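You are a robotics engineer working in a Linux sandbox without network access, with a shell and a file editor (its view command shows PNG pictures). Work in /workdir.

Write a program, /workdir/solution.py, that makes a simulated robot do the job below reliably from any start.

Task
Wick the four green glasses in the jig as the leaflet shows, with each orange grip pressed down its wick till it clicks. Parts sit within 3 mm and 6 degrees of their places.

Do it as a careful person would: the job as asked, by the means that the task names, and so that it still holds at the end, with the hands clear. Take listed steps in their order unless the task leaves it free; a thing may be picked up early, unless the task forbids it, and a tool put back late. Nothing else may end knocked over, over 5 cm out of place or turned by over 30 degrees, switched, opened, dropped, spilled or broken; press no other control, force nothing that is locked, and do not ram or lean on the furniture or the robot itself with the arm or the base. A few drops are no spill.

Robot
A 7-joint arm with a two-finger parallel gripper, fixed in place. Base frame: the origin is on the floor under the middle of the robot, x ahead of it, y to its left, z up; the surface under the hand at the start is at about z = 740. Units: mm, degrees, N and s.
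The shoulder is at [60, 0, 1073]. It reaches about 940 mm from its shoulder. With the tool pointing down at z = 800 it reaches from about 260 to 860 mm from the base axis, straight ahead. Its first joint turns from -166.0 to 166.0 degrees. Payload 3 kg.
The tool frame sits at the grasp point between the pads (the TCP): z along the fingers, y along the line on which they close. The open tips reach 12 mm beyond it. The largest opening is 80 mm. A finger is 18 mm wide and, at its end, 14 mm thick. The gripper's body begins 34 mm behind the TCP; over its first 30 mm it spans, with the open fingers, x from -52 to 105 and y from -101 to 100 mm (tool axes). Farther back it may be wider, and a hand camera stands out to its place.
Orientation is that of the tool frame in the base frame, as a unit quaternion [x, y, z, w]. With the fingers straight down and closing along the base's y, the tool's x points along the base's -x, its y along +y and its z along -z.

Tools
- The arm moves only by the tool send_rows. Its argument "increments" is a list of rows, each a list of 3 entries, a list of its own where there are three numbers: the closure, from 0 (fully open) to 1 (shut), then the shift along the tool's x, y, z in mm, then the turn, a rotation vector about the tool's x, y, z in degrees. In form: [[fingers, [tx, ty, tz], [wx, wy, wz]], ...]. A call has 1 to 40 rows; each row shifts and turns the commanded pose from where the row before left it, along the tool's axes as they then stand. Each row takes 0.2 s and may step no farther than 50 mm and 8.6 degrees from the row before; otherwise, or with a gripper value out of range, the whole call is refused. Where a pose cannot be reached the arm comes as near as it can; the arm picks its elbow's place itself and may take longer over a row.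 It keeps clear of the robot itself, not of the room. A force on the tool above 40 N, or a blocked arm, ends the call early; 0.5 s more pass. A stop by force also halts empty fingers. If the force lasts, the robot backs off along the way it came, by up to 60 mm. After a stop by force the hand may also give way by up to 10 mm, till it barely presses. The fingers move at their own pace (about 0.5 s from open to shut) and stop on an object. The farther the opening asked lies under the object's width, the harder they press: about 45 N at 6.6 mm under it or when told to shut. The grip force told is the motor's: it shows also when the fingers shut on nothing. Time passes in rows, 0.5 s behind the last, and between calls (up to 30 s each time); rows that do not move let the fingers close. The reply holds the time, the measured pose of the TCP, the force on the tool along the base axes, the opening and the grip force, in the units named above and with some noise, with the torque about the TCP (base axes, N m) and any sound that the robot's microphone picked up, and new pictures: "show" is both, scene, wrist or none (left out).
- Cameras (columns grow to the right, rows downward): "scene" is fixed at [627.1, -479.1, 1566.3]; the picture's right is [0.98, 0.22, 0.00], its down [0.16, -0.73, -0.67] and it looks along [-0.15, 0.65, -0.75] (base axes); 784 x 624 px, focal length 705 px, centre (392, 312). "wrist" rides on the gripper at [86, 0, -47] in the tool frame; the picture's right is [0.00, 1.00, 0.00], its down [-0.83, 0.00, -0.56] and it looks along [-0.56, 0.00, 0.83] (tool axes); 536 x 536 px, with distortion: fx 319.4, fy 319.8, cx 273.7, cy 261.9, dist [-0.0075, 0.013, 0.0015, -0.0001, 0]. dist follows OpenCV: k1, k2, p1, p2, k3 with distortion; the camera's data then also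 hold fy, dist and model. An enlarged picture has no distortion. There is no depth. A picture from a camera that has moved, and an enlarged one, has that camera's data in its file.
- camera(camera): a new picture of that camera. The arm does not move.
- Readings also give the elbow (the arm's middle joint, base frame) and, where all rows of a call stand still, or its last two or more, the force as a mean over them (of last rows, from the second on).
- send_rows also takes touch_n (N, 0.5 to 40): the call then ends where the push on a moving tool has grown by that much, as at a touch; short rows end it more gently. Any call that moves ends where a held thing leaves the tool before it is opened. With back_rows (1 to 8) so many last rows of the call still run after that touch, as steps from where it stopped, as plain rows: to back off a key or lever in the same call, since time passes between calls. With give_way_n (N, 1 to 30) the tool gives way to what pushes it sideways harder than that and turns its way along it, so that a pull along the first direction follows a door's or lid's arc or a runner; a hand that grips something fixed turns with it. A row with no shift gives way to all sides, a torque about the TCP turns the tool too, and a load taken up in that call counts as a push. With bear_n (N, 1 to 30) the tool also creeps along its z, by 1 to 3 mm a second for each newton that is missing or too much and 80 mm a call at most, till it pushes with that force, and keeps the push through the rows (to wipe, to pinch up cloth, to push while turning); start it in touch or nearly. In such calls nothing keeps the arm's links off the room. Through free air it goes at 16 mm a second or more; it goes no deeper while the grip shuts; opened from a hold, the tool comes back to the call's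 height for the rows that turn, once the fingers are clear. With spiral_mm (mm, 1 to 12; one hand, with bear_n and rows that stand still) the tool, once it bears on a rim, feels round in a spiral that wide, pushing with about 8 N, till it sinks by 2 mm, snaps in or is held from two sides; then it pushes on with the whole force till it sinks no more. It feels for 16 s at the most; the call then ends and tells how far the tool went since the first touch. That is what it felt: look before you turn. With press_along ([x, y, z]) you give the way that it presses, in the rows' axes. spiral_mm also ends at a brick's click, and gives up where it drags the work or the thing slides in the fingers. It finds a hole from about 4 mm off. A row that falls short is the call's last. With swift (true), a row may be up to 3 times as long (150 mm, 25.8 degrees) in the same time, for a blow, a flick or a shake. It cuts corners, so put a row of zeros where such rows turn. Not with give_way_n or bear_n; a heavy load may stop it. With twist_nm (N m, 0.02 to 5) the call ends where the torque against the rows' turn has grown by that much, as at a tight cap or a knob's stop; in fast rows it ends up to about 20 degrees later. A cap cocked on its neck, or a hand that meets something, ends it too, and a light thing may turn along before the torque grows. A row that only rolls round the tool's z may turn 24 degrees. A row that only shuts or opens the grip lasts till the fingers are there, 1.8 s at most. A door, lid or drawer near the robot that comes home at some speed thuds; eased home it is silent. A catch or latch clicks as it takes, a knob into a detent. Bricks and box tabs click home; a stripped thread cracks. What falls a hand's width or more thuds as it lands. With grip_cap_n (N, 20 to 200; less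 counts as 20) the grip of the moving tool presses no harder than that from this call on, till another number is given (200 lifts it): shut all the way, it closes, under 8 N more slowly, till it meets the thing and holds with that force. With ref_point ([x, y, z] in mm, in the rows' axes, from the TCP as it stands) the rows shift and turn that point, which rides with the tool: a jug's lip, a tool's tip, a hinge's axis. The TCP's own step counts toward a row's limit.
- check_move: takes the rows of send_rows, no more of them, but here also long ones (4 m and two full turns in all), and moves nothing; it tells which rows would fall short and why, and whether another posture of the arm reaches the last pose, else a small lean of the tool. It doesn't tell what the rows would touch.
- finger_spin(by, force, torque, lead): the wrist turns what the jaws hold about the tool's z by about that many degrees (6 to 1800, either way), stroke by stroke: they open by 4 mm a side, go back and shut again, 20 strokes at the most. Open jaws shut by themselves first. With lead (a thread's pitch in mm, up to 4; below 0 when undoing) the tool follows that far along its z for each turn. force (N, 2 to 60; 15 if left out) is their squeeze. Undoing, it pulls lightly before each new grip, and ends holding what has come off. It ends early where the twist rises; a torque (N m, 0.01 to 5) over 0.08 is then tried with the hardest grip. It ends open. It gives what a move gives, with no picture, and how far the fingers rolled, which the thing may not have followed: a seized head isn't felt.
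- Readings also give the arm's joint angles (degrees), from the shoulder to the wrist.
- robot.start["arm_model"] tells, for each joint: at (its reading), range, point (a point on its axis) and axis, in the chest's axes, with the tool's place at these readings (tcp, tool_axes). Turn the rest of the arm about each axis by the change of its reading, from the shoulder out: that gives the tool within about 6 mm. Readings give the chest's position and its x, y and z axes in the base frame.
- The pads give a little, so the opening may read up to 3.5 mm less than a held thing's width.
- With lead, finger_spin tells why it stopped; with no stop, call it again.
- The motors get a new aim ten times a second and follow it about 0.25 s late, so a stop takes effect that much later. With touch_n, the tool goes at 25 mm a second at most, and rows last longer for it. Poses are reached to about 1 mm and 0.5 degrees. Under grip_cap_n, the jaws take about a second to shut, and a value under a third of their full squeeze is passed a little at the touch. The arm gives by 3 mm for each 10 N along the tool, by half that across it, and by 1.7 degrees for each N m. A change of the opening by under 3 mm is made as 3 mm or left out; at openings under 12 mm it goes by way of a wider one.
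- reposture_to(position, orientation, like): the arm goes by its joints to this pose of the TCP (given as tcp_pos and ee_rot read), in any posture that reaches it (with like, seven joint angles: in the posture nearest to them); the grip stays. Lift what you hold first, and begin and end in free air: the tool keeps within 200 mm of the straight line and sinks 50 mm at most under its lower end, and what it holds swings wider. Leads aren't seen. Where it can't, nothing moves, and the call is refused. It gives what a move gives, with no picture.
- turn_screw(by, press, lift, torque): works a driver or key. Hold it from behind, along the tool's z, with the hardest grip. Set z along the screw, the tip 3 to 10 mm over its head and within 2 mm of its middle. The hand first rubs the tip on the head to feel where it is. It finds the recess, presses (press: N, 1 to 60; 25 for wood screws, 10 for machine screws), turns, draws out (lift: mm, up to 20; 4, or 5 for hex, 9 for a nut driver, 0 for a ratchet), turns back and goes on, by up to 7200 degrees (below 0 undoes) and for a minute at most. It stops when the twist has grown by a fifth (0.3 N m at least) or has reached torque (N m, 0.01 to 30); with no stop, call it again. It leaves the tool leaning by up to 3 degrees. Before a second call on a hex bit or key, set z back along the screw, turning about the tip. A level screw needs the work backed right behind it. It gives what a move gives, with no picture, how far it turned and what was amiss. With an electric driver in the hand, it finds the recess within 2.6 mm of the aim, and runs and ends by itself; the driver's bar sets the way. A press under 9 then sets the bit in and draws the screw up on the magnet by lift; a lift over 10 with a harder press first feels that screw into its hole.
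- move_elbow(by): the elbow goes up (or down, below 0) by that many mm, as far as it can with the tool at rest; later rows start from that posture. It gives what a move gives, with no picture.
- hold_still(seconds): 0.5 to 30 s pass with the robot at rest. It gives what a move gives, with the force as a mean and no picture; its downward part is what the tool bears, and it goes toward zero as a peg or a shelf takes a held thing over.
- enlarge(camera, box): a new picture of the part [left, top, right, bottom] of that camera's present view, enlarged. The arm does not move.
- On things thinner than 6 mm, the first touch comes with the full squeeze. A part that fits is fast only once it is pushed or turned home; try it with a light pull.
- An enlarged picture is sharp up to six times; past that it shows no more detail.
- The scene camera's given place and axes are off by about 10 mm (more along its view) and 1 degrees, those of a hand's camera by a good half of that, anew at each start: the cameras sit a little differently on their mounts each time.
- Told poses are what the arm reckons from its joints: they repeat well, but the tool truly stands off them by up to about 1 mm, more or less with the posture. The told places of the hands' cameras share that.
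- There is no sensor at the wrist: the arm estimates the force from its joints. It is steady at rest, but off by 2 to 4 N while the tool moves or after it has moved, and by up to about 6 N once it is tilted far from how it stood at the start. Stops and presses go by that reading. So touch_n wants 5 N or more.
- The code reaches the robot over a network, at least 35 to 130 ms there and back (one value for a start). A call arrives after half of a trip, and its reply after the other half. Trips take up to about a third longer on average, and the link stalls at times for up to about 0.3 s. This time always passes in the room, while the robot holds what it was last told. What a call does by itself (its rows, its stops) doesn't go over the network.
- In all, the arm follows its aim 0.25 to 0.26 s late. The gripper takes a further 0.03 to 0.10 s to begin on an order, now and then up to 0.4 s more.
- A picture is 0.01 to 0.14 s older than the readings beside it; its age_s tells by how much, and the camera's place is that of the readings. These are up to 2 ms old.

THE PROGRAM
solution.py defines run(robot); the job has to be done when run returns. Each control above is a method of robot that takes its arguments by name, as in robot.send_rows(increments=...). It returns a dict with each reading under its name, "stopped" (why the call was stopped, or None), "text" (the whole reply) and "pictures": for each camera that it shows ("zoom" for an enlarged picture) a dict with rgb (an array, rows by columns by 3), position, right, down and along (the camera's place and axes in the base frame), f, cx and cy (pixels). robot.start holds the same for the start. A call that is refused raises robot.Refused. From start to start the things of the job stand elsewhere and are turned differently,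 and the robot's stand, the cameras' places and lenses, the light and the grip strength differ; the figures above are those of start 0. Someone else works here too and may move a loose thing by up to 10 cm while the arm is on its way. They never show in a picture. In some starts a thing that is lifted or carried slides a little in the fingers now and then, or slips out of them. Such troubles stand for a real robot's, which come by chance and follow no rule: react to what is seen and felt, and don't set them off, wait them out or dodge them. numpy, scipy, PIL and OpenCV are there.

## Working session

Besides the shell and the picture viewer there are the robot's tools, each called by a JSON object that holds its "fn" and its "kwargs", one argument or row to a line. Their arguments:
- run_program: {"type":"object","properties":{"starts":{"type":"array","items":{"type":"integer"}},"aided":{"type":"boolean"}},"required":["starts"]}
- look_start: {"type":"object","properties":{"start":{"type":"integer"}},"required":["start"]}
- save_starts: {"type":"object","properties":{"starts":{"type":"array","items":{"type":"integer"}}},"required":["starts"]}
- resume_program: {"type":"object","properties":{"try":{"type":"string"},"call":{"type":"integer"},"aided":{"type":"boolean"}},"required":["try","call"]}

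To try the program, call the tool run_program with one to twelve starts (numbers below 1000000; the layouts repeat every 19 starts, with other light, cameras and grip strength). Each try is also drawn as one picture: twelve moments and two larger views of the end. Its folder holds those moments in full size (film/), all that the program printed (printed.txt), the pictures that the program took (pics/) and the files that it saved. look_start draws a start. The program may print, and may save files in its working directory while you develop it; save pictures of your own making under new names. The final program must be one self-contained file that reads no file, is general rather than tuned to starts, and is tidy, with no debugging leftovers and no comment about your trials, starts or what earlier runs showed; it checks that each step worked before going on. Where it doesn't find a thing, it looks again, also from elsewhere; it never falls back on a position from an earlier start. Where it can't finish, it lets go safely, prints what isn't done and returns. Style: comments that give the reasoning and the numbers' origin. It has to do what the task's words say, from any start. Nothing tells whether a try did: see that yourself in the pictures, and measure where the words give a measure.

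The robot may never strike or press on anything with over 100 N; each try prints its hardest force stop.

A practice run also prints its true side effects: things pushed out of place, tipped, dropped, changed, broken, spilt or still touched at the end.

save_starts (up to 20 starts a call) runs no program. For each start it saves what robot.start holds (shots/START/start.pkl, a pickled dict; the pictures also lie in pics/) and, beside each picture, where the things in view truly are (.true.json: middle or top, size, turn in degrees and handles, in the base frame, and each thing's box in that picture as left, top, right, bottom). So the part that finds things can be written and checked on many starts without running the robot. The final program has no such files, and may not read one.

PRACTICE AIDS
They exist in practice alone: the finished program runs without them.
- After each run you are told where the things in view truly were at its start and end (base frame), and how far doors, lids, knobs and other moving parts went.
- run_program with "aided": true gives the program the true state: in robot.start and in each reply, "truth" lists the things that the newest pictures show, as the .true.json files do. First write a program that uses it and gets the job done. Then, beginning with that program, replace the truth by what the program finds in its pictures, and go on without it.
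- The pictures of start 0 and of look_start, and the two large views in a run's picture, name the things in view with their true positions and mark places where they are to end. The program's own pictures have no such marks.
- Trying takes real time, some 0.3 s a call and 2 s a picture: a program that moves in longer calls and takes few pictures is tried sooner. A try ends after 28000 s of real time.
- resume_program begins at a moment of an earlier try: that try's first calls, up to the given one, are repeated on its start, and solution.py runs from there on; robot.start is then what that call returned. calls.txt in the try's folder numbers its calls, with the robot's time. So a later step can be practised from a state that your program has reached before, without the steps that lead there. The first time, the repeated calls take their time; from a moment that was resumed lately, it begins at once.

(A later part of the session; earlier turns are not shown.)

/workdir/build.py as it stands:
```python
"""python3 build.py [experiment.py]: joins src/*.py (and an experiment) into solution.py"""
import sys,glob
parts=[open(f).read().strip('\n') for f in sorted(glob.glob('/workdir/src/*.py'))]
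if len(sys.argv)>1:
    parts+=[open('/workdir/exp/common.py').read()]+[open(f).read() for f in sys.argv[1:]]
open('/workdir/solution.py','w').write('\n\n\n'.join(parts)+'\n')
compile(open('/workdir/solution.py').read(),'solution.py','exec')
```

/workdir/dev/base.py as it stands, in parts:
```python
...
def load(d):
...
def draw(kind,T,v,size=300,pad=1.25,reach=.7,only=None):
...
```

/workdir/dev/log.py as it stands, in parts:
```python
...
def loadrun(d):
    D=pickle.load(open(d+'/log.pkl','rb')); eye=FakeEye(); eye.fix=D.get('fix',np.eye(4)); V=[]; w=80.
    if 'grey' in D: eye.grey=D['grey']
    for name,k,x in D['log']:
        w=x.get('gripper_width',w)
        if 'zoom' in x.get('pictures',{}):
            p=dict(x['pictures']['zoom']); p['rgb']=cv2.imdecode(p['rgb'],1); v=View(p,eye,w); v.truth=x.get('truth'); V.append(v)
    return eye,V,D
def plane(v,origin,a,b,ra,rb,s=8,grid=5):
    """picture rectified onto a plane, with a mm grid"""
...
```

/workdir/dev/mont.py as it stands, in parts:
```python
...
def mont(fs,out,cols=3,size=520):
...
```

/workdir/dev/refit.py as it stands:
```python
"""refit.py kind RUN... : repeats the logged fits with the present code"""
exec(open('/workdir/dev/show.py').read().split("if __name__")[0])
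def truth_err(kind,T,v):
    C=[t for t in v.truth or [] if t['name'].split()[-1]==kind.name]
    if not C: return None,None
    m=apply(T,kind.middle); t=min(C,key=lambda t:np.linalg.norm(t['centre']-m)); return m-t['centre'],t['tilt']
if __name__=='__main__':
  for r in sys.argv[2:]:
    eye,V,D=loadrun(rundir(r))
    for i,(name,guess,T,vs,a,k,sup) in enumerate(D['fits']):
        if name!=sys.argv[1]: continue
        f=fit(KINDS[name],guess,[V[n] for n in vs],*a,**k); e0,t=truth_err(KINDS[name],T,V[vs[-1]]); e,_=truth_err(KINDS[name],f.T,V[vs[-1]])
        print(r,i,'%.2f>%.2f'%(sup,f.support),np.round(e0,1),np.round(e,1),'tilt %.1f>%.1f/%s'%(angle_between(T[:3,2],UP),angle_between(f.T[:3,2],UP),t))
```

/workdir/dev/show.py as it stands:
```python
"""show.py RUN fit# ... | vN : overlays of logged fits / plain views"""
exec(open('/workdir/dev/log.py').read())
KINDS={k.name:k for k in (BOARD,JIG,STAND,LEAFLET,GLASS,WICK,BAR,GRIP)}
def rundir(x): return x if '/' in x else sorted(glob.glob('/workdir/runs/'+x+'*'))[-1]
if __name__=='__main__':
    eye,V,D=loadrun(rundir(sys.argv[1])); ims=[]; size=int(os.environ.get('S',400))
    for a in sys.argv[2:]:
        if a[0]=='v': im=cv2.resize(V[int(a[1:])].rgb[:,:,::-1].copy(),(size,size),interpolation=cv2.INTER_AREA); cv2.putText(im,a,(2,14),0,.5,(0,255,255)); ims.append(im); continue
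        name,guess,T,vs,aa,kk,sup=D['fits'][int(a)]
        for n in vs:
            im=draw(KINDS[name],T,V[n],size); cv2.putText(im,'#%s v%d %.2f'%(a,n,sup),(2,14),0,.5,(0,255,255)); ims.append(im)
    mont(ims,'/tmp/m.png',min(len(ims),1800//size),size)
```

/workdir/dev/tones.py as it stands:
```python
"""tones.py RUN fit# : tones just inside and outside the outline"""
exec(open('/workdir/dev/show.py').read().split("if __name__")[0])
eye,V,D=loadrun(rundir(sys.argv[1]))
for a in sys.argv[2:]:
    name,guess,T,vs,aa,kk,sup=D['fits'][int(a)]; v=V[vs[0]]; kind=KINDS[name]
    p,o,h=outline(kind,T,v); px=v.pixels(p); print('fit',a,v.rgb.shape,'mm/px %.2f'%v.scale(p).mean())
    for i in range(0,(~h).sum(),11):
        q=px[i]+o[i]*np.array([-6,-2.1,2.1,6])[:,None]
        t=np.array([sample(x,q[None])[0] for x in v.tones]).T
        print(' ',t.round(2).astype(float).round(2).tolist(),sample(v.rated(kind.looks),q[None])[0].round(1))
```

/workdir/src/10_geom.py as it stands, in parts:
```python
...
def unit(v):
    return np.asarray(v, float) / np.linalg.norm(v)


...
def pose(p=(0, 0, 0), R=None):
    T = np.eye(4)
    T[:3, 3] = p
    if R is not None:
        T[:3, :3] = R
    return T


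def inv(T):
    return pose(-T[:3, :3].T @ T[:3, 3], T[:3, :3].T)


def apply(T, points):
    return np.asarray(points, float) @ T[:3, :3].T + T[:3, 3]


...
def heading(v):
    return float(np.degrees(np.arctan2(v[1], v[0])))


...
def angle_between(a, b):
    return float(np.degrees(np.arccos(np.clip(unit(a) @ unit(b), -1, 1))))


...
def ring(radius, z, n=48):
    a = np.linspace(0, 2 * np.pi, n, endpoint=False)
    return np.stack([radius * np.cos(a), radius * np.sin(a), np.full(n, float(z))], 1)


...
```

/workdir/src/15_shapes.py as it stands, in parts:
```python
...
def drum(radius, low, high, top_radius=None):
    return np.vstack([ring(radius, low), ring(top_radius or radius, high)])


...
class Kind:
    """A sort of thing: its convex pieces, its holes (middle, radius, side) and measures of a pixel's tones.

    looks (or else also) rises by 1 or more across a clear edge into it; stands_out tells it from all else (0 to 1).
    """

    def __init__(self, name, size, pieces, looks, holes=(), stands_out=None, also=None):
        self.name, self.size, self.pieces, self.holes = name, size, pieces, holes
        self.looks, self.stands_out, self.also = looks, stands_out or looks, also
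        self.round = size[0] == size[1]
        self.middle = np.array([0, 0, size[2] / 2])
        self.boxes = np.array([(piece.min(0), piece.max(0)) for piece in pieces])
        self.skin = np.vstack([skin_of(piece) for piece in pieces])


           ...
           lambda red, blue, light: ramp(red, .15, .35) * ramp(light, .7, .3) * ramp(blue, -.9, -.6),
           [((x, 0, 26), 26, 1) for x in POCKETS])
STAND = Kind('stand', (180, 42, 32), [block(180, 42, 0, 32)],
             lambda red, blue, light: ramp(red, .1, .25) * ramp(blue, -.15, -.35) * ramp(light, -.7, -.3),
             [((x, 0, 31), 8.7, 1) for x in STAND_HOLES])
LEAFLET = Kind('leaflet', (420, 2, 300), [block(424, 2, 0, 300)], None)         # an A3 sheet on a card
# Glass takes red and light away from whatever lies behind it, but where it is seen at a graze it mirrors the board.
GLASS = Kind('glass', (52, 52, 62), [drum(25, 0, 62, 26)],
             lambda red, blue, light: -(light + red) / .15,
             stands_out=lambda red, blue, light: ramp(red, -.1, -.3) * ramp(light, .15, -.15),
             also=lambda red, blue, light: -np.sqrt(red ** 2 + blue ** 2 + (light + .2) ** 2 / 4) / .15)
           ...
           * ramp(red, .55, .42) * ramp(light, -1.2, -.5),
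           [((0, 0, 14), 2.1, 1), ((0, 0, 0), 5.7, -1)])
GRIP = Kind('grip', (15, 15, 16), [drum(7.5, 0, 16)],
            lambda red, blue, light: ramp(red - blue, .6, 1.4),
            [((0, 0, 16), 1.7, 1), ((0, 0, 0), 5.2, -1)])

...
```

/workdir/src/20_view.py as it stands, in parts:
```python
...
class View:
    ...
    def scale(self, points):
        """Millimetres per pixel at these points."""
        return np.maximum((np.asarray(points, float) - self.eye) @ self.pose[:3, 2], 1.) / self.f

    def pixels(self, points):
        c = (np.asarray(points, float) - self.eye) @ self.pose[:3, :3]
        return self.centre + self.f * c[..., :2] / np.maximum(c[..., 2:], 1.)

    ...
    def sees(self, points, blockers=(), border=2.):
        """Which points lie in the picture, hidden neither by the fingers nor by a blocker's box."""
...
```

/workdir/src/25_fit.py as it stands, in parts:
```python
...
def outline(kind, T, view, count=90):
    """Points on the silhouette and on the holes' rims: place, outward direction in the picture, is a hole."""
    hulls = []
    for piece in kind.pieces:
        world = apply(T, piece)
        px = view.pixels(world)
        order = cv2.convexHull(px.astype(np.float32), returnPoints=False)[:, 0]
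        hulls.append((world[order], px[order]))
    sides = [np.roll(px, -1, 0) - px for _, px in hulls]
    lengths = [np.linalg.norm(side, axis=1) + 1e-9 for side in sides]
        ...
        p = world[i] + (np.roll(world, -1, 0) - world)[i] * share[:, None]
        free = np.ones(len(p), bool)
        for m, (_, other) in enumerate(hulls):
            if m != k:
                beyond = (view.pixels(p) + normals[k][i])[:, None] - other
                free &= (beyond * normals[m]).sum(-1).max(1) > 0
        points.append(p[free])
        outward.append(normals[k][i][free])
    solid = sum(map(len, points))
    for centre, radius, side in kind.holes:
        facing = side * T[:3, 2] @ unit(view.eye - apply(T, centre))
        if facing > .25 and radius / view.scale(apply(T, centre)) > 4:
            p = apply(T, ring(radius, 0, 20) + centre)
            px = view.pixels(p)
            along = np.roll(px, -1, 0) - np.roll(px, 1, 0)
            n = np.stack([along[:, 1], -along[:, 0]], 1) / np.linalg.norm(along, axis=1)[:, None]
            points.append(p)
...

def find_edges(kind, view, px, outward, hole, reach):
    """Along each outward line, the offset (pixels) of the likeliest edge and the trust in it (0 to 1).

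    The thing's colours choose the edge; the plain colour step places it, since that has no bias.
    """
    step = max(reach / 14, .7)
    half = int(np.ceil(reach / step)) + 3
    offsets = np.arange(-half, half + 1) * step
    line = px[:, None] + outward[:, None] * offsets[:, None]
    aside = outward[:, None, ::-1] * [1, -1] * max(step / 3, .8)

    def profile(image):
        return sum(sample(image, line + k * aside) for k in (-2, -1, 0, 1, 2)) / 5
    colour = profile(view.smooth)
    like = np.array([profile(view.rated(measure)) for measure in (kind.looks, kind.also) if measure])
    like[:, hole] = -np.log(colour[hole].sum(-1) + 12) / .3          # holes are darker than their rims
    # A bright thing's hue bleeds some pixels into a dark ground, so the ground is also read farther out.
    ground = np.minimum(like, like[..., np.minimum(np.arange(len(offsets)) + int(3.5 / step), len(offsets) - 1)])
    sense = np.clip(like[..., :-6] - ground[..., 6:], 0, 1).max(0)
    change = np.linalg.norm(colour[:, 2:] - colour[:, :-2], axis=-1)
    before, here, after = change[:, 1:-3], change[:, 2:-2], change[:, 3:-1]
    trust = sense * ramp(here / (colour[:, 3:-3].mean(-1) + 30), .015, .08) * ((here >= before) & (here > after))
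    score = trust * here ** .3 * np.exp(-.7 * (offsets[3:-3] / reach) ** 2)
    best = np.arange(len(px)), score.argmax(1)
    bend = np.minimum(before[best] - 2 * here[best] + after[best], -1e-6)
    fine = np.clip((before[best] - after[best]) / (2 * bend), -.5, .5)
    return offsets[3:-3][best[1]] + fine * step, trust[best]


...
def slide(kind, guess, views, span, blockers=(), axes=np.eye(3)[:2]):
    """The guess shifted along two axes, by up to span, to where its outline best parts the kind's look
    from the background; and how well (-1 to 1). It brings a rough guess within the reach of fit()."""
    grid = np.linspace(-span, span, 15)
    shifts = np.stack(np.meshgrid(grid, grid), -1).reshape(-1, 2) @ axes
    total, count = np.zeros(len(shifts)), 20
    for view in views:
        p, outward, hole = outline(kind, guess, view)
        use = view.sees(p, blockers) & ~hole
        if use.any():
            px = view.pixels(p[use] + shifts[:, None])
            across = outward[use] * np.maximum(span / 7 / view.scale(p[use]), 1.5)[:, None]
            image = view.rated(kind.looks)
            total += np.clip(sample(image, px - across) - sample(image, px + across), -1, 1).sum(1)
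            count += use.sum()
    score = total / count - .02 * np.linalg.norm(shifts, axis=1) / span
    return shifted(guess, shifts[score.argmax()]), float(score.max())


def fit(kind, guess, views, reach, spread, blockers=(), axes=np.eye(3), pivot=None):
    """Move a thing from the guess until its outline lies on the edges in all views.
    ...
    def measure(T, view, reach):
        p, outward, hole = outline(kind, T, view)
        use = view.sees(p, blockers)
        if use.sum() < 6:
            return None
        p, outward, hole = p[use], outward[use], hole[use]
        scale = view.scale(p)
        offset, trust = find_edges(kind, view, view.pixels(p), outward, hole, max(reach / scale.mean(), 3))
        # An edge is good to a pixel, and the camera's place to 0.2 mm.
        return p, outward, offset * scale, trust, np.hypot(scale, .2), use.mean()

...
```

```bash
cd /workdir && cat > /tmp/t.py <<'E'
exec(open('/workdir/dev/show.py').read().split("if __name__")[0])
eye,V,D=loadrun(rundir('017'))
TAB=Kind('tab',(15,15,1),[drum(7.5,.9,1)],lambda r,b,l:l/.4)
ims=[]
for i in (0,3,11):
    v=V[i]; g=pose(apply(v.tool,(0,0,70)))
    g,_=slide(TAB,g,[v],6)
    f=fit(TAB,g,[v],2,[5,5,8,.5,.5,.01]); ims.append(draw(TAB,f.T,v,500)); print(v.f,v.centre,v.scale(g[:3,3]))
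mont(ims,'/tmp/m.png',3,500)
E
python3 /tmp/t.py
```

```text
1923.5 [232.5 149.6] 0.07094619684973956
1923.5 [232.5 149.6] 0.07161105976557088
1923.5 [232.5 149.6] 0.07252230230127822
```

View /tmp/m.png

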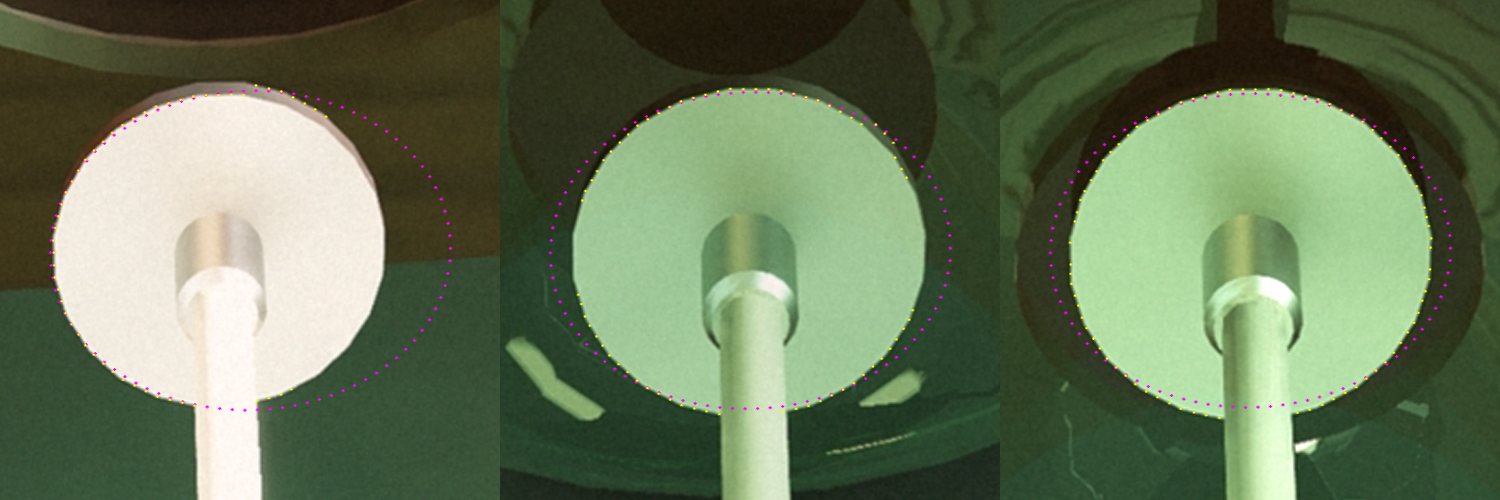

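```bash
cd /workdir && python3 - <<'E'
import json,glob
for s in (0,5,12):
  for f in glob.glob(f'shots/{s}/pics/*scene*.true.json')[:1]:
    T=json.load(open(f)); T=T if isinstance(T,list) else T.get('things',T)
    seen=set()
    for t in T:
        if t['name'] not in seen and s!=12 or 'wick' in t['name'].split()[-1] and t['name'] not in seen: seen.add(t['name']); print(s,{k:v for k,v in t.items() if k!='box'})
E
S=600 python3 dev/show.py 016_start5 36 35 31
```

```text
0 {'name': 'wicking jig', 'centre': [537.0, 195.0, 766.0], 'size': [345.0, 85.0, 28.0], 'yaw': -45.0, 'tilt': 0, 'foot_top_z': [752.0, 780.0]}
0 {'name': 'candle glass', 'centre': [505.0, 349.0, 783.0], 'size': [52.0, 52.0, 62.0], 'yaw': -133.0, 'tilt': 0, 'foot_top_z': [752.0, 814.0]}
0 {'name': 'waxed wick', 'centre': [657.0, -9.0, 805.0], 'size': [15.0, 15.0, 95.0], 'yaw': -45.0, 'tilt': 0, 'foot_top_z': [758.0, 853.0]}
0 {'name': 'centring bar', 'centre': [740.0, 37.0, 759.0], 'size': [72.0, 16.0, 14.0], 'yaw': 167.0, 'tilt': 0, 'foot_top_z': [752.0, 766.0]}
0 {'name': 'wick grip', 'centre': [559.0, 322.0, 760.0], 'size': [15.0, 15.0, 16.0], 'yaw': 178.0, 'tilt': 0, 'foot_top_z': [752.0, 768.0]}
5 {'name': 'wicking jig', 'centre': [573.0, 372.0, 766.0], 'size': [345.0, 85.0, 28.0], 'yaw': -45.0, 'tilt': 0, 'foot_top_z': [752.0, 780.0]}
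5 {'name': 'candle glass', 'centre': [471.0, 645.0, 783.0], 'size': [52.0, 52.0, 62.0], 'yaw': 84.0, 'tilt': 0, 'foot_top_z': [752.0, 814.0]}
5 {'name': 'waxed wick', 'centre': [692.0, 168.0, 805.0], 'size': [15.0, 15.0, 95.0], 'yaw': -45.0, 'tilt': 0, 'foot_top_z': [758.0, 853.0]}
5 {'name': 'centring bar', 'centre': [793.0, 294.0, 759.0], 'size': [72.0, 16.0, 14.0], 'yaw': 172.0, 'tilt': 0, 'foot_top_z': [752.0, 766.0]}
5 {'name': 'wick grip', 'centre': [454.0, 370.0, 760.0], 'size': [15.0, 15.0, 16.0], 'yaw': -45.0, 'tilt': 0, 'foot_top_z': [752.0, 768.0]}
12 {'name': 'waxed wick', 'centre': [622.0, 26.0, 805.0], 'size': [15.0, 15.0, 95.0], 'yaw': -45.0, 'tilt': 0, 'foot_top_z': [758.0, 853.0]}
```

View /tmp/m.png

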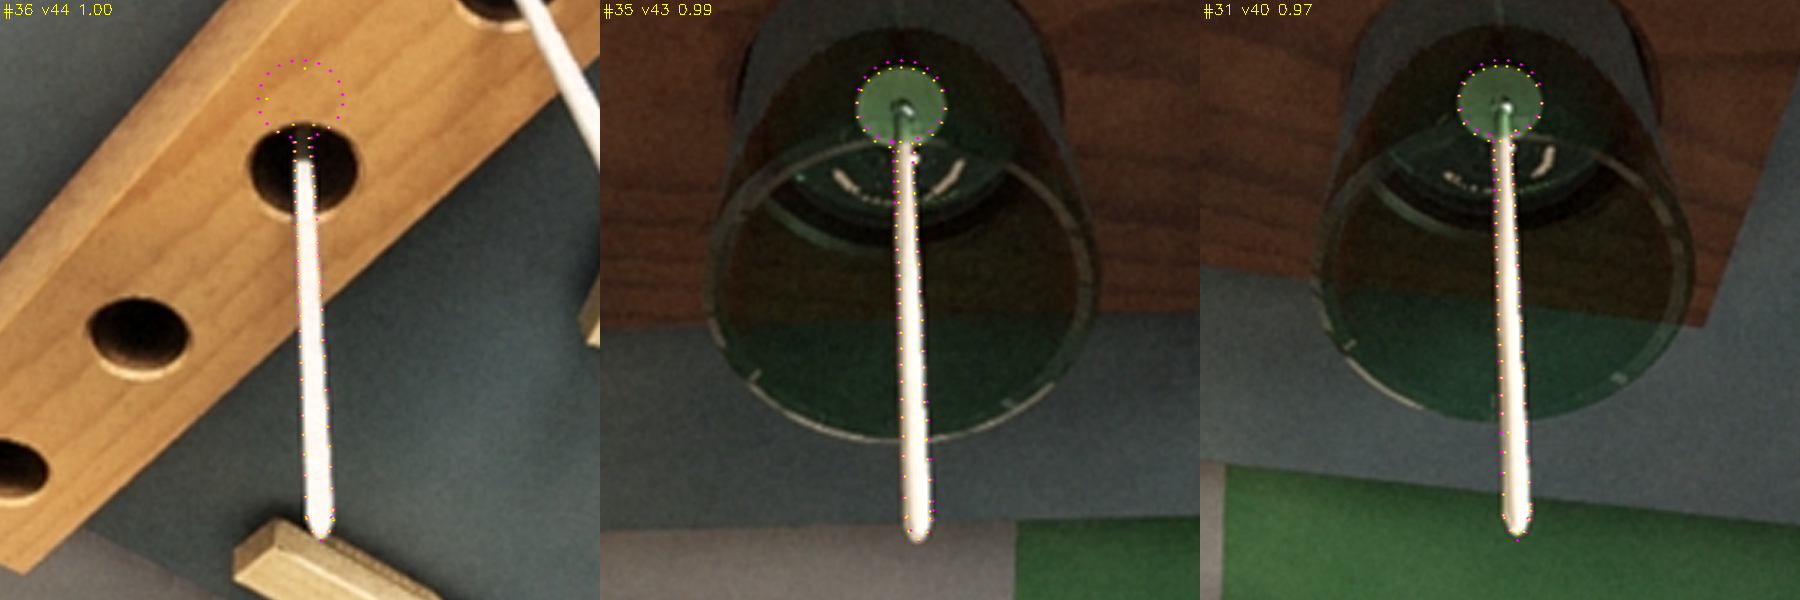

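```bash
cd /workdir && cat > /tmp/t.py <<'E'
exec(open('/workdir/dev/show.py').read().split("if __name__")[0])
eye,V,D=loadrun(rundir('017')); e2,V2,D2=loadrun(rundir('016_start5'))
print(eye.fix[:3,3],(inv(V[0].tool)@V[0].pose)[:3,3],(inv(V2[45].tool)@V2[45].pose)[:3,3],V[0].eye,V2[45].eye)
ims=[]
for v,o in ((V[0],(601,343,834)),(V[11],(602,344,774)),(V2[45],(601,344,849)),(V2[43],(545,403,774))):
    ims.append(plane(v,np.array(o,float),v.tool[:3,1],v.tool[:3,0],(-14,14),(-14,14),s=16))
mont(ims,'/tmp/m.png',4,448)
E
python3 /tmp/t.py
```

```text
[-3.22 -4.59  7.05] [ 85.03  -3.62 -38.49] [ 85.03  -3.62 -38.49] [538.89 285.74 942.79] [539.39 286.64 957.89]
```

View /tmp/m.png

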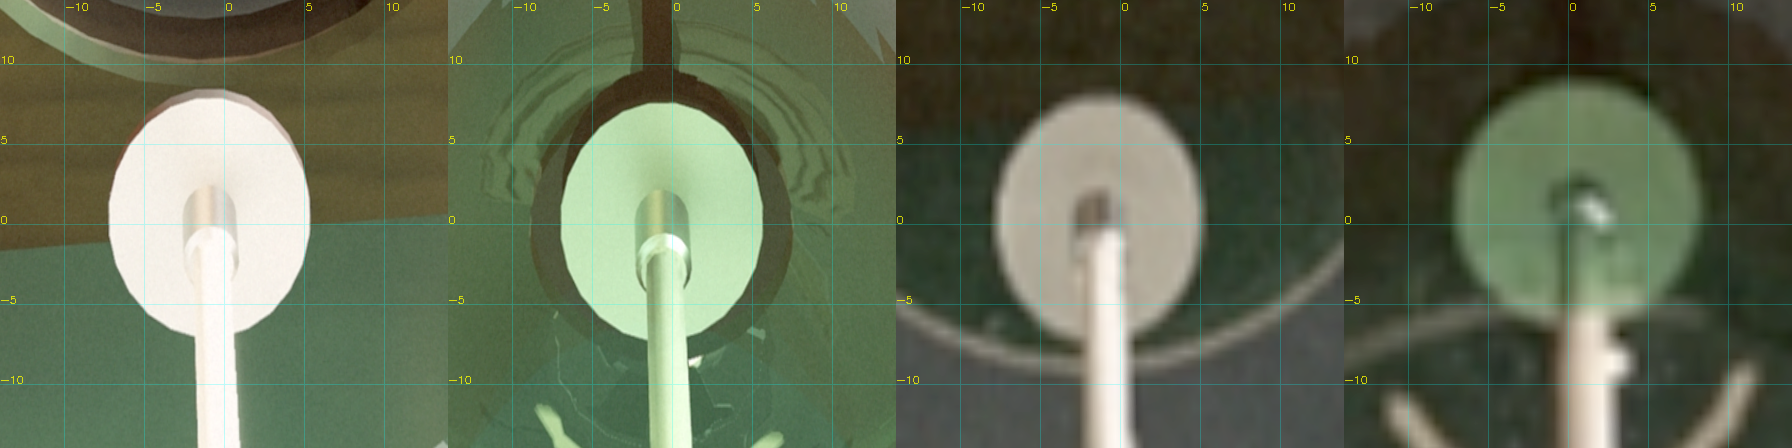

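```bash
cd /workdir && cat > /tmp/t.py <<'E'
exec(open('/workdir/dev/show.py').read().split("if __name__")[0])
# radial profile pictures of the glass: unwrap the neighbourhood of the rim and the base
ims=[]
for r,i in (('016_start5',0),('016_start5',1),('016_start8',0),('016_start3',1),('016_start7',0),('016_start4',0)):
    eye,V,D=loadrun(rundir(r)); name,guess,T,vs,a,k,sup=D['fits'][i]; v=V[vs[-1]]
    t=min([t for t in v.truth if t['name'].endswith('glass')],key=lambda t:np.linalg.norm(t['centre']-T[:3,3]))
    G=guess if i else T
    print(r,i,apply(G,GLASS.middle)-t['centre'],t['tilt'])
    for z in (62,0): ims.append(plane(v,apply(G,(0,0,z)),v.tool[:3,1],v.tool[:3,0],(-30,30),(-30,30),s=5,grid=26 if z else 25))
mont(ims[::2]+ims[1::2],'/tmp/m.png',6,300)
E
python3 /tmp/t.py
```

```text
016_start5 0 [ 0.23 -0.21 -0.44] 0
016_start5 1 [ 0.59 -0.51 -0.19] 0
016_start8 0 [-0.54 -0.27 -0.17] 0
016_start3 1 [ 0.47  0.66 -0.78] 0
016_start7 0 [-0.82 -0.15 -0.35] 0
016_start4 0 [-0.38 -0.38 -0.5 ] 0
```

View /tmp/m.png

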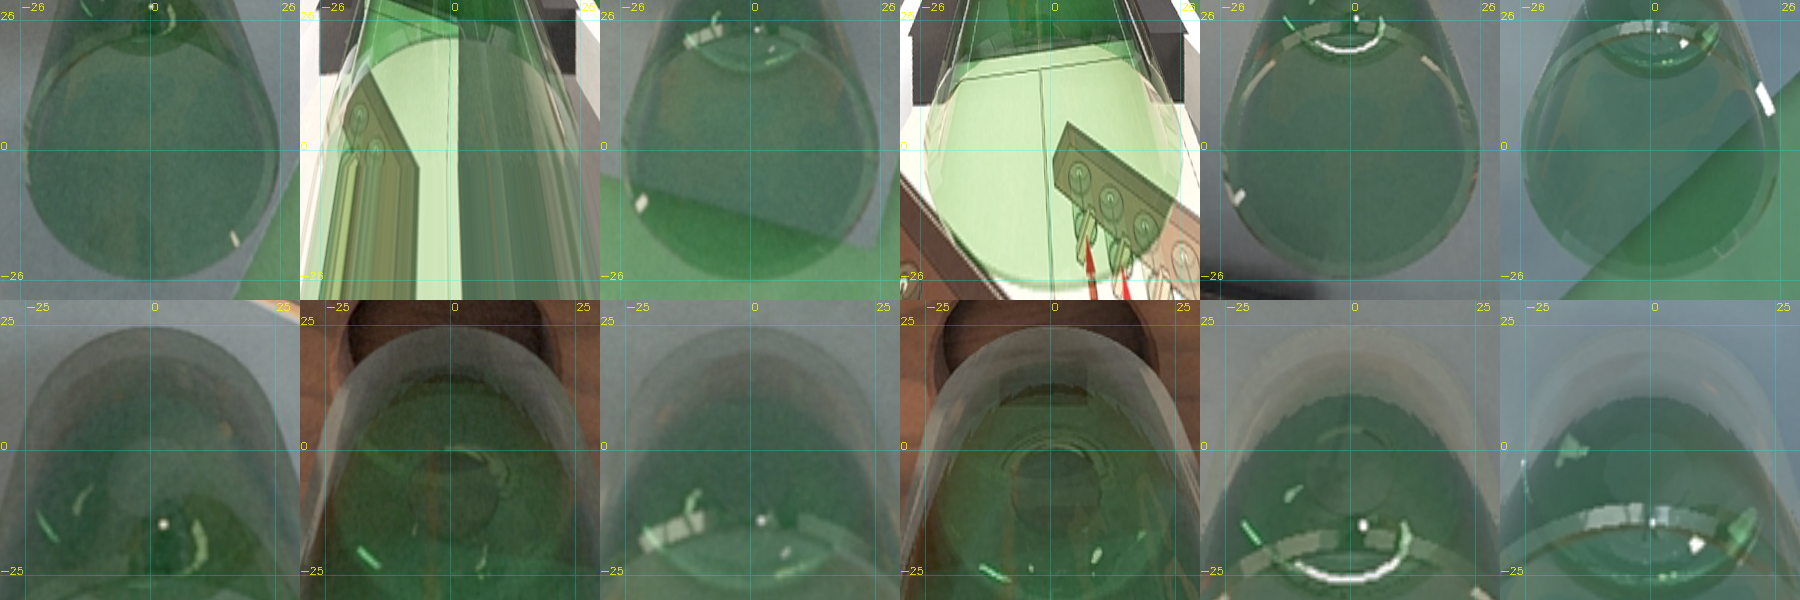

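```bash
cd /workdir && cat > dev/slides.py <<'E'
"""slides.py RUN... : true slides in the fingers, and things that moved by themselves"""
import sys,glob,pickle,numpy as np
from scipy.spatial.transform import Rotation
np.set_printoptions(precision=1,suppress=True)
for r in sys.argv[1:]:
  for d in sorted(glob.glob('/workdir/runs/'+r+'*')):
    D=pickle.load(open(d+'/log.pkl','rb')); last=None; out=[]
    for i,(n,k,q) in enumerate(D['log']):
        if 'tcp_pos' not in q or 'increments' not in k: continue
        if k['increments'][-1][0]<1 or not q.get('truth'): last=None; continue
        p=np.array(q['tcp_pos']); R=Rotation.from_quat(q['ee_rot']).as_matrix()
        C=[t for t in q['truth'] if (last is None and 'jig' not in t['name']) or (last and t['name']==last[0])]
        if not C: continue
        t=min(C,key=lambda t:np.linalg.norm(t['centre']-p)); c=(t['centre']-p)@R
        if last is None and (np.linalg.norm(c)>30): continue
        if last and not k.get('touch_n') and (np.linalg.norm(c-last[1])>2.6 or (q['gripper_width']<.5<last[3])):
            out.append('  call %d t %s %s in tool %s -> %s tilt %s->%s w %s %s %s'%(i,q['t'],t['name'],last[1],c,last[2],t['tilt'],q['gripper_width'],q.get('heard',''),(q['stopped'] or '')[:50]))
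        last=(t['name'],c,t['tilt'],q['gripper_width'])
    print(d.split('/')[-1],len(out)); 
    for l in out[:8]: print(l)
E
python3 dev/slides.py 015 016
```

```text
015_start12 1
  call 129 t 263.6 waxed wick in tool [-0.2 -0.2 25.3] -> [ 0.1  0.1 28.1] tilt 0->1 w 2.0  
016_start2 1
  call 104 t 197.6 waxed wick in tool [ 2.4  0.6 24.9] -> [ 0.7  0.6 27.4] tilt 1->0 w 2.0  
016_start3 1
  call 103 t 203.1 waxed wick in tool [ 0.2 -0.1 25.2] -> [ 1.7  0.5 27.4] tilt 1->1 w 2.1  
016_start4 2
  call 171 t 344.1 waxed wick in tool [-0.5  0.  24.8] -> [-1.4  0.6 28. ] tilt 0->0 w 2.0  
  call 183 t 369.9 waxed wick in tool [ 0.5 -0.3 25.3] -> [ 0.2 -0.4 28.5] tilt 0->0 w 2.0  
016_start5 0
016_start7 0
016_start8 2
  call 82 t 157.2 waxed wick in tool [ 2.1 -0.3 25.1] -> [ 1.7  0.1 28.2] tilt 0->1 w 2.0  
  call 94 t 182.1 waxed wick in tool [ 1.8 -1.1 24.2] -> [ 1.6 -0.6 27.5] tilt 1->1 w 2.0  
```

```bash
cd /workdir && cat > dev/joints.py <<'E'
import sys,glob,pickle,numpy as np
for r in sys.argv[1:]:
  for d in sorted(glob.glob('/workdir/runs/'+r+'*')):
    D=pickle.load(open(d+'/log.pkl','rb')); Q=[(i,q) for i,(n,k,q) in enumerate(D['log']) if 'joint angles' in q]
    J=np.array([q['joint angles'] for i,q in Q]); E=np.array([q['elbow'] for i,q in Q])
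    short=[i for i,q in Q if any('reach' in k for k in q)]
    print(d.split('/')[-1],'min',J.min(0).round().astype(int),'max',J.max(0).round().astype(int),'elbow z',E[:,2].min(),'short',len(short),short[:6])
    if len(sys.argv)==2 and '_' in r:
        for i,q in Q[::6][:32]: print(i,np.round(q['tcp_pos']).astype(int),np.round(q['joint angles']).astype(int),np.round(q['elbow']).astype(int))
        print([k for k in D['log'][short[0]][2]] if short else '')
E
python3 dev/joints.py 015 016; python3 dev/joints.py 016_start7
```

```text
015_start12 min [  -7  -22  -46   73  -15    5 -103] max [ 66  61  45 168  40 100  95] elbow z 1159.1 short 0 []
016_start2 min [  15   -2  -75   43  -13   10 -160] max [111  75  17 145  51 102  90] elbow z 1101.0 short 0 []
016_start3 min [   1   -7  -32   67  -14    5 -122] max [ 59  63  10 164  27 102  94] elbow z 1144.0 short 0 []
016_start4 min [  27  -15  -58   66  -11    9 -133] max [102  66  20 163  72  97  96] elbow z 1135.9 short 0 []
016_start5 min [  -4    8  -22   45  -27   11 -149] max [ 71  68  31 147  18 107  90] elbow z 1114.9 short 0 []
016_start7 min [  39  -63 -121   50  -64   18  -99] max [164  64  22 152  35 105  93] elbow z 1138.0 short 74 [230, 232, 234, 236, 238, 240]
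016_start8 min [  -8    7   -9   56  -34    8 -168] max [ 54  72  28 154  15 107  42] elbow z 1101.0 short 0 []
016_start7 min [  39  -63 -121   50  -64   18  -99] max [164  64  22 152  35 105  93] elbow z 1138.0 short 74 [230, 232, 234, 236, 238, 240]
0 [ 416  461 1170] [ 59  19  -9  76   3 105   2] [ 164  147 1345]
12 [534 355 933] [ 45  15  -9 123  15  35 -50] [ 183  104 1357]
24 [206 814 906] [86 59 -9 55 -2 54 37] [  94  311 1166]
36 [224 426 902] [ 73   2  -4 146   0  33  93] [  92   85 1387]
48 [126 593 902] [ 87  21  -4 117   2  42  91] [  74  189 1339]
60 [442 639 936] [ 69  44 -14  74  11  63  88] [ 179  252 1243]
72 [ 562  368 1012] [ 52  21 -16  99  -1  68 -43] [ 193  134 1340]
84 [358 606 902] [72 33 -9 98  6 50 -3] [ 148  224 1294]
96 [253 588 901] [ 81  24 -10 112   6  44  -4] [ 106  201 1327]
108 [493 555 904] [ 62  38 -13  88   9  54  -5] [ 197  222 1270]
120 [ 49 564 902] [ 98  16  -7 124   3  39  -2] [  46  167 1353]
132 [250 410 855] [ 86   8 -20 147   7  25   1] [  96  121 1374]
140 [380 494 826] [ 77  30 -19 120  18  31 -14] [ 138  212 1308]
148 [154 587 838] [ 91  27 -10 123  10  23  -7] [  69  214 1319]
155 [438 439 813] [ 62  29 -11 124  25  23 -53] [ 181  189 1311]
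163 [497 377 849] [ 69  30 -30 115  25  48  11] [ 178  192 1309]
171 [ 176  542 1012] [ 99   8 -24 118  14  60  57] [  75  121 1376]
183 [ 428  503 1011] [ 86  25 -39  98  23  72  29] [ 127  187 1332]
195 [505 588 902] [ 61  45 -11  77   9  59 -97] [ 211  238 1239]
207 [532 559 903] [ 58  44 -12  79   9  58 -97] [ 219  227 1245]
218 [ 177  542 1011] [113   6 -36 122   4  54  30] [  65  110 1380]
230 [ 464  467 1011] [164 -61 -91 103 -62  83  40] [ 348    2 1227]
242 [ 462  469 1011] [164 -61 -90 103 -62  83  39] [ 350    2 1224]
248 [ 465  470 1096] [164 -46 -92  98 -46  82  31] [ 302   16 1292]
257 [ 465  471 1095] [164 -46 -92  98 -47  82  31] [ 304   14 1290]
267 [ 466  472 1091] [164 -46 -93  98 -47  80  29] [ 303   14 1291]
273 [ 468  471 1131] [164 -45 -90  94 -46  85  29] [ 298   16 1296]
284 [ 465  474 1132] [164 -42 -92  95 -43  83  25] [ 288   20 1306]
292 [ 465  477 1125] [164 -45 -90  95 -46  83  26] [ 299   16 1295]
299 [ 466  476 1151] [164 -40 -92  93 -41  83  23] [ 282   21 1312]
311 [ 464  480 1149] [164 -40 -92  94 -41  82  20] [ 279   21 1314]
317 [ 465  480 1160] [164 -39 -92  92 -39  82  19] [ 275   24 1318]
['stopped', 'text', 't', 'tcp_pos', 'ee_rot', 'ft_force', 'torque', 'gripper_width', 'gripper_force', 'joint angles', 'elbow', 'out of reach, approached as far as the arm can', "joints allow a turn about the tool's z of", 'chest position', 'chest axes', 'truth', 'pictures']
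```

```bash
cd /workdir && cat > exp/e6.py <<'E'
def run(robot):
    def t(tag,r): print(tag,r['t'],r['tcp_pos'],np.round(r['ee_rot'],3),np.round(r['joint angles']),r['elbow'],r['stopped'],[l[:150] for l in r['text'].split('\n') if 'elbow' in l.lower()[6:] or 'allow' in l])
    r=robot.start; t('start',r); p,q=r['tcp_pos'],r['ee_rot']
    r=robot.move_elbow(by=200); t('elbow',r)
    j=r['joint angles']
    r=robot.reposture_to(position=p,orientation=q,like=[heading(np.subtract(p,[60,0,0])),abs(j[1]),0,j[3],0,j[5],j[6]]); t('reposture',r)
    r=robot.move_elbow(by=200); t('elbow',r)
E
python3 build.py exp/e6.py; python3 -c "
import pickle;print(pickle.load(open('/workdir/shots/7/start.pkl','rb'))['arm_model']['range'])"
```

```text
[[-164.0, 164.0], [-99.0, 99.0], [-164.0, 164.0], [6.0, 174.0], [-164.0, 164.0], [-33.0, 179.0], [-209.0, 119.0]]
```

{"fn": "resume_program", "kwargs": {
  "try": "016_start7",
  "call": 184
}}

```text
start 7: the program ran to its end; ended at 409 s after 3 calls; force stops 0; side effects: none; picture: runs/018_start7/film.png
truly, at the start (base frame, mm): wicking jig middle [467.0, 407.0, 766.0], turned -45.0 degrees; candle glass middle [250.0, 411.0, 783.0], turned -60.0 degrees; candle glass middle [153.0, 585.0, 783.0], turned 12.0 degrees; candle glass middle [265.0, 614.0, 783.0], turned 20.0 degrees; candle glass middle [374.0, 630.0, 783.0], turned -139.0 degrees; waxed wick middle [586.0, 203.0, 805.0], turned -45.0 degrees; waxed wick middle [617.0, 172.0, 805.0], turned -45.0 degrees; waxed wick middle [648.0, 141.0, 805.0], turned -45.0 degrees; waxed wick middle [680.0, 110.0, 805.0], turned -45.0 degrees; centring bar middle [689.0, 332.0, 759.0], turned 76.0 degrees; centring bar middle [791.0, 257.0, 759.0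], turned -25.0 degrees; centring bar middle [621.0, 369.0, 759.0], turned -20.0 degrees; centring bar middle [725.0, 177.0, 759.0], turned 141.0 degrees; wick grip middle [313.0, 363.0, 760.0], turned -108.0 degrees; wick grip middle [435.0, 254.0, 760.0], turned -83.0 degrees; wick grip middle [508.0, 144.0, 760.0], turned 179.0 degrees
truly, at the end (base frame, mm): wicking jig middle [467.0, 407.0, 766.0], turned -45.0 degrees; candle glass middle [381.0, 495.0, 797.0], turned -60.0 degrees; candle glass middle [438.0, 437.0, 797.0], turned 13.0 degrees; candle glass middle [496.0, 379.0, 797.0], turned -39.0 degrees; candle glass middle [374.0, 630.0, 783.0], turned -139.0 degrees; waxed wick middle [586.0, 203.0, 805.0], turned -45.0 degrees; waxed wick middle [617.0, 172.0, 805.0], turned -45.0 degrees; waxed wick middle [648.0, 141.0, 805.0], turned -45.0 degrees; waxed wick middle [680.0, 110.0, 805.0], turned -45.0 degrees; centring bar middle [689.0, 332.0, 759.0], turned 76.0 degrees; centring bar middle [791.0, 257.0, 759.0], turned -25.0 degrees; centring bar middle [621.0, 369.0, 759.0], turned -20.0 degrees; centring bar middle [725.0, 177.0, 759.0], turned 141.0 degrees; wick grip middle [313.0, 363.0, 760.0], turned -108.0 degrees; wick grip middle [435.0, 254.0, 760.0], turned -83.0 degrees; wick grip middle [508.0, 144.0, 760.0], turned 179.0 degrees
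start 405.6 [427.6, 503.4, 1010.9] [-0.09  0.99 -0.01 -0.09] [ 86.  25. -39.  98.  23.  72.  29.] [127.0, 186.9, 1332.1] None ["joints allow a turn about the tool's z of: [110.0, -250.0]"]
elbow 406.8 [427.4, 503.6, 1011.0] [-0.09  0.99 -0.01 -0.09] [ 74.  22. -25.  98.  16.  70.  33.] [146.0, 171.1, 1337.9] None []
reposture 408.3 [427.7, 503.5, 1011.1] [-0.09  0.99 -0.01 -0.09] [52. 20.  0. 99.  7. 68. 39.] [174.9, 147.2, 1341.1] None []
elbow 409.1 [427.5, 503.6, 1010.9] [-0.09  0.99 -0.01 -0.09] [52. 20.  0. 99.  7. 68. 39.] [174.9, 147.2, 1341.1] None []
```

{"fn": "resume_program", "kwargs": {
  "try": "016_start7",
  "call": 231
}}

```text
start 7: the program ran to its end; ended at 521 s after 3 calls; force stops 0; side effects: none; picture: runs/019_start7/film.png
truly, at the start (base frame, mm): wicking jig middle [467.0, 407.0, 766.0], turned -45.0 degrees; candle glass middle [250.0, 411.0, 783.0], turned -60.0 degrees; candle glass middle [153.0, 585.0, 783.0], turned 12.0 degrees; candle glass middle [265.0, 614.0, 783.0], turned 20.0 degrees; candle glass middle [374.0, 630.0, 783.0], turned -139.0 degrees; waxed wick middle [586.0, 203.0, 805.0], turned -45.0 degrees; waxed wick middle [617.0, 172.0, 805.0], turned -45.0 degrees; waxed wick middle [648.0, 141.0, 805.0], turned -45.0 degrees; waxed wick middle [680.0, 110.0, 805.0], turned -45.0 degrees; centring bar middle [689.0, 332.0, 759.0], turned 76.0 degrees; centring bar middle [791.0, 257.0, 759.0], turned -25.0 degrees; centring bar middle [621.0, 369.0, 759.0], turned -20.0 degrees; centring bar middle [725.0, 177.0, 759.0], turned 141.0 degrees; wick grip middle [313.0, 363.0, 760.0], turned -108.0 degrees; wick grip middle [435.0, 254.0, 760.0], turned -83.0 degrees; wick grip middle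 [508.0, 144.0, 760.0], turned 179.0 degrees
truly, at the end (base frame, mm): wicking jig middle [467.0, 407.0, 766.0], turned -45.0 degrees; candle glass middle [381.0, 495.0, 797.0], turned -60.0 degrees; candle glass middle [438.0, 437.0, 797.0], turned 13.0 degrees; candle glass middle [496.0, 379.0, 797.0], turned -39.0 degrees; candle glass middle [374.0, 630.0, 783.0], turned -139.0 degrees; waxed wick middle [586.0, 203.0, 805.0], turned -45.0 degrees; waxed wick middle [617.0, 172.0, 805.0], turned -45.0 degrees; waxed wick middle [648.0, 141.0, 805.0], turned -45.0 degrees; waxed wick middle [680.0, 110.0, 805.0], turned -45.0 degrees; centring bar middle [689.0, 332.0, 759.0], turned 76.0 degrees; centring bar middle [791.0, 257.0, 759.0], turned -25.0 degrees; centring bar middle [621.0, 369.0, 759.0], turned -20.0 degrees; centring bar middle [725.0, 177.0, 759.0], turned 141.0 degrees; wick grip middle [313.0, 363.0, 760.0], turned -108.0 degrees; wick grip middle [435.0, 254.0, 760.0], turned -83.0 degrees; wick grip middle [508.0, 144.0, 760.0], turned 179.0 degrees
start 513.2 [463.5, 466.9, 1011.3] [-0.38  0.92 -0.    0.  ] [164. -61. -91. 103. -62.  83.  40.] [348.3, 2.1, 1227.1] None ["joints allow a turn about the tool's z of: [80.0, -250.0]"]
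elbow 514.1 [463.3, 466.8, 1011.3] [-0.38  0.92 -0.    0.  ] [164. -59. -92. 103. -60.  82.  39.] [344.0, 3.1, 1233.9] None []
reposture 519.1 [463.4, 467.2, 1011.1] [-0.38  0.92 -0.    0.  ] [ 14.  19.  39. 107. -14.  59.  14.] [206.9, 88.9, 1351.2] None []
elbow 520.5 [463.2, 467.2, 1011.3] [-0.38  0.92 -0.    0.  ] [ 36.  16.  14. 108.  -5.  58.   8.] [178.9, 112.1, 1356.1] None []
```

```bash
cd /workdir && python3 - <<'E'
p='src/25_fit.py'; s=open(p).read()
old=s[s.index("    solid = sum(map(len, points))"):s.index("def find_edges")]
new='''    shade = [np.zeros(len(p)) for p in points]
    for centre, radius, side, tone in kind.mouths:
        to_eye = unit(view.eye - apply(T, centre))
        if side * T[:3, 2] @ to_eye > .15 and radius / view.scale(apply(T, centre)) > 4:
            p = apply(T, ring(radius, 0, 20) + centre)
            px = view.pixels(p)
            along = np.roll(px, -1, 0) - np.roll(px, 1, 0)
            n = np.stack([along[:, 1], -along[:, 0]], 1) / np.linalg.norm(along, axis=1)[:, None]
            # A light mouth shows only on its near side, against the wall behind it.
            shows = (tone < 0) | ((p - apply(T, centre)) @ to_eye > .15 * radius)
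            points.append(p[shows])
            outward.append((n * np.sign((n * (px - px.mean(0))).sum(1))[:, None])[shows])
            shade.append(np.full(shows.sum(), tone))
    return np.vstack(points), np.vstack(outward), np.concatenate(shade)


'''
s=s.replace(old,new)
s=s.replace('''"""Points on the silhouette and on the holes' rims: place, outward direction in the picture, is a hole."""''','''"""Points on the silhouette and round the mouths: place, outward direction in the picture, the mouth's tone or 0."""''')
s=s.replace("def find_edges(kind, view, px, outward, hole, reach):","def find_edges(kind, view, px, outward, tone, reach):")
s=s.replace("    like[:, hole] = -np.log(colour[hole].sum(-1) + 12) / .3          # holes are darker than their rims\n","    like = np.where(tone[:, None] == 0, like, tone[:, None] * np.log(colour.sum(-1) + 12) / .3)\n")
s=s.replace("""        p, outward, hole = outline(kind, guess, view)
        use = view.sees(p, blockers) & ~hole""","""        p, outward, tone = outline(kind, guess, view)
        use = view.sees(p, blockers) & (tone == 0)""")
s=s.replace("p, outward, hole = outline(kind, T, view)","p, outward, tone = outline(kind, T, view)").replace("p, outward, hole = p[use], outward[use], hole[use]","p, outward, tone = p[use], outward[use], tone[use]").replace("view.pixels(p), outward, hole,","view.pixels(p), outward, tone,")
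open(p,'w').write(s)
p='src/15_shapes.py'; s=open(p).read()
s=s.replace('''its convex pieces, its holes (middle, radius, side) and measures of a pixel's tones.
''','''its convex pieces, its mouths and measures of a pixel's tones.

    A mouth is (middle, radius, 1 on top or -1 below, -1 if darker than its rim or 1 if lighter).''')
s=s.replace("looks, holes=(), stands","looks, mouths=(), stands").replace("self.pieces, self.holes = name, size, pieces, holes","self.pieces, self.mouths = name, size, pieces, mouths")
s=s.replace("((x, 0, 26), 26, 1)","((x, 0, 26), 26, 1, -1)").replace("((x, 0, 31), 8.7, 1)","((x, 0, 31), 8.7, 1, -1)").replace("2.1, 1), ((0, 0, 0), 5.7, -1)","2.1, 1, -1), ((0, 0, 0), 5.7, -1, -1)").replace("1.7, 1), ((0, 0, 0), 5.2, -1)","1.7, 1, -1), ((0, 0, 0), 5.2, -1, -1)")
s=s.replace("""[drum(25, 0, 62, 26)],
             lambda red, blue, light: -(light + red) / .15,
""","""[drum(24.6, 0, 62, 26)],
             lambda red, blue, light: -(light + red) / .15,
             [((0, 0, 62), 26, 1, 1), ((0, 0, 62), 23, 1, 1)],
""")
open(p,'w').write(s)
E
sed -i 's/(~h).sum()/(h==0).sum()/' dev/tones.py
cat > dev/held.py <<'E'
"""held.py kind RUN... : in-hand fits, from the logged guess and from disturbed guesses"""
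exec(open('/workdir/dev/refit.py').read().split("if __name__=='__main__':\n  for r")[0])
kind=KINDS[sys.argv[1]]
for r in sys.argv[2:]:
    eye,V,D=loadrun(rundir(r)); out=[]
    for i,(name,guess,T,vs,a,k,sup) in enumerate(D['fits']):
        if name!=kind.name or len(a)<5 or len(out)>=4: continue
        v=V[vs[0]]; tight=fit(kind,guess,[v],1.5,[.7,.3,.7,.3,.5,.3],*a[2:]); free=fit(kind,guess,[v],4,[4,.3,4,.5,8,.5],*a[2:])
        d=lambda f:'%.2f %s %.1f'%(f.support,(v.tool[:3,:3].T@(f.T[:3,3]-guess[:3,3])).round(1),angle_between(f.T[:3,2],guess[:3,2]))
        out.append(1); print(r[4:],i,'tight',d(tight),'free',d(free),'true',truth_err(kind,guess,v)[0].round(1),truth_err(kind,guess,v)[1])
E
python3 dev/held.py glass 015 016_start2 016_start3 016_start4 016_start5 016_start8
```

```text
 2 tight 0.84 [ 0.6 -0.3 -0.4] 0.1 free 0.85 [ 1.  -0.4 -0.9] 0.5 true [ 1.2  0.  -0.5] 0
 6 tight 0.62 [ 0.1 -0.1 -0.4] 0.2 free 0.80 [ 1.6 -0.3 -1.2] 0.4 true [ 0.9  0.3 -0.6] 0
 8 tight 0.73 [ 0.4 -0.1 -0.1] 0.1 free 0.78 [ 1.  -0.4 -0.4] 1.4 true [-0.9 -0.2  0.7] 1
 12 tight 0.80 [ 0.7 -0.2 -0.6] 0.1 free 0.83 [ 1.4 -0.3 -1.4] 0.4 true [ 0.9 -0.6 -1. ] 0
start2 1 tight 0.74 [-0.1 -0.  -0.4] 0.1 free 0.75 [-0.1  0.1 -0.4] 0.3 true [ 0.2 -0.6 -0.1] 0
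start2 5 tight 0.69 [-0.4  0.1 -0.2] 0.1 free 0.71 [ 0.6 -0.3 -1.5] 0.8 true [-0.5 -0.3 -0.3] 0
start2 7 tight 0.71 [ 0.4 -0.1 -0.1] 0.1 free 0.72 [ 1.4 -0.2 -1.6] 0.5 true [-0.7 -0.7  2.3] 3
start2 10 tight 0.67 [ 0.3  0.  -0.1] 0.1 free 0.71 [ 0.5  0.1 -0.9] 0.9 true [0.4 0.1 0.1] 0
start3 1 tight 0.79 [ 0.7 -0.2 -0.9] 0.1 free 0.80 [ 1.  -0.2 -1. ] 0.2 true [ 0.5  0.7 -0.8] 0
start3 5 tight 0.82 [ 0.3 -0.2 -0.2] 0.1 free 0.83 [ 0.3 -0.2 -0.5] 0.3 true [ 0.8  0.7 -0.7] 0
start3 9 tight 0.79 [ 0.5 -0.1 -0.6] 0.1 free 0.84 [ 0.7 -0.1 -1.1] 0.4 true [ 0.9 -0.  -1. ] 0
start3 13 tight 0.77 [ 0.4 -0.1 -0.5] 0.2 free 0.78 [ 0.7 -0.1 -0.9] 0.4 true [ 0.8  0.5 -0.3] 0
start4 1 tight 0.61 [-0.2 -0.  -0.1] 0.2 free 0.74 [ 1.6  0.2 -1.2] 0.3 true [-0.6  0.8 -0.7] 1
start4 5 tight 0.59 [-0.5 -0.1 -0.7] 0.3 free 0.77 [ 1.6 -0.2 -1.4] 0.2 true [ 0.1  0.1 -1.4] 0
start4 9 tight 0.56 [-0.2 -0.  -0.5] 0.1 free 0.78 [-2.5  0.3 -1. ] 3.9 true [ 2.6  0.7 -3.2] 7
start4 11 tight 0.68 [-0.   0.1  0. ] 0.1 free 0.71 [-0.9  0.2 -0.4] 0.8 true [ 3.3 -0.2 -2. ] 7
start5 1 tight 0.55 [ 0.4 -0.   0.1] 0.1 free 0.56 [0.1 0.2 1. ] 1.0 true [ 0.6 -0.5 -0.2] 0
start5 3 tight 0.74 [ 0.5  0.2 -0. ] 0.1 free 0.76 [ 1.6  0.  -0.9] 1.4 true [ 0.2 -0.3  1.6] 4
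start5 6 tight 0.84 [0.2 0.5 0. ] 0.2 free 0.85 [ 0.4  0.8 -0.1] 0.4 true [-0.5 -0.3 -0.6] 1
start5 8 tight 0.73 [0.4 0.3 0.1] 0.0 free 0.69 [-0.1  0.4  0.2] 1.3 true [0.2 0.6 0.7] 3
start8 1 tight 0.73 [-0.3  0.1 -0.9] 0.1 free 0.80 [ 0.4 -0.2 -1.8] 0.1 true [-0.3 -0.5 -0.9] 0
start8 5 tight 0.71 [-0.1  0.1 -0.4] 0.1 free 0.79 [ 0.3 -0.1 -1.2] 0.5 true [-1.   0.7 -0.8] 1
start8 7 tight 0.77 [ 0.5 -0.1 -0.2] 0.3 free 0.77 [ 0.8 -0.2 -0.3] 0.6 true [-0.9 -0.1  0.9] 0
start8 11 tight 0.77 [-0.3  0.1 -0.7] 0.2 free 0.79 [ 0.1 -0.1 -1. ] 0.2 true [-1.   0.8 -0.1] 0
```

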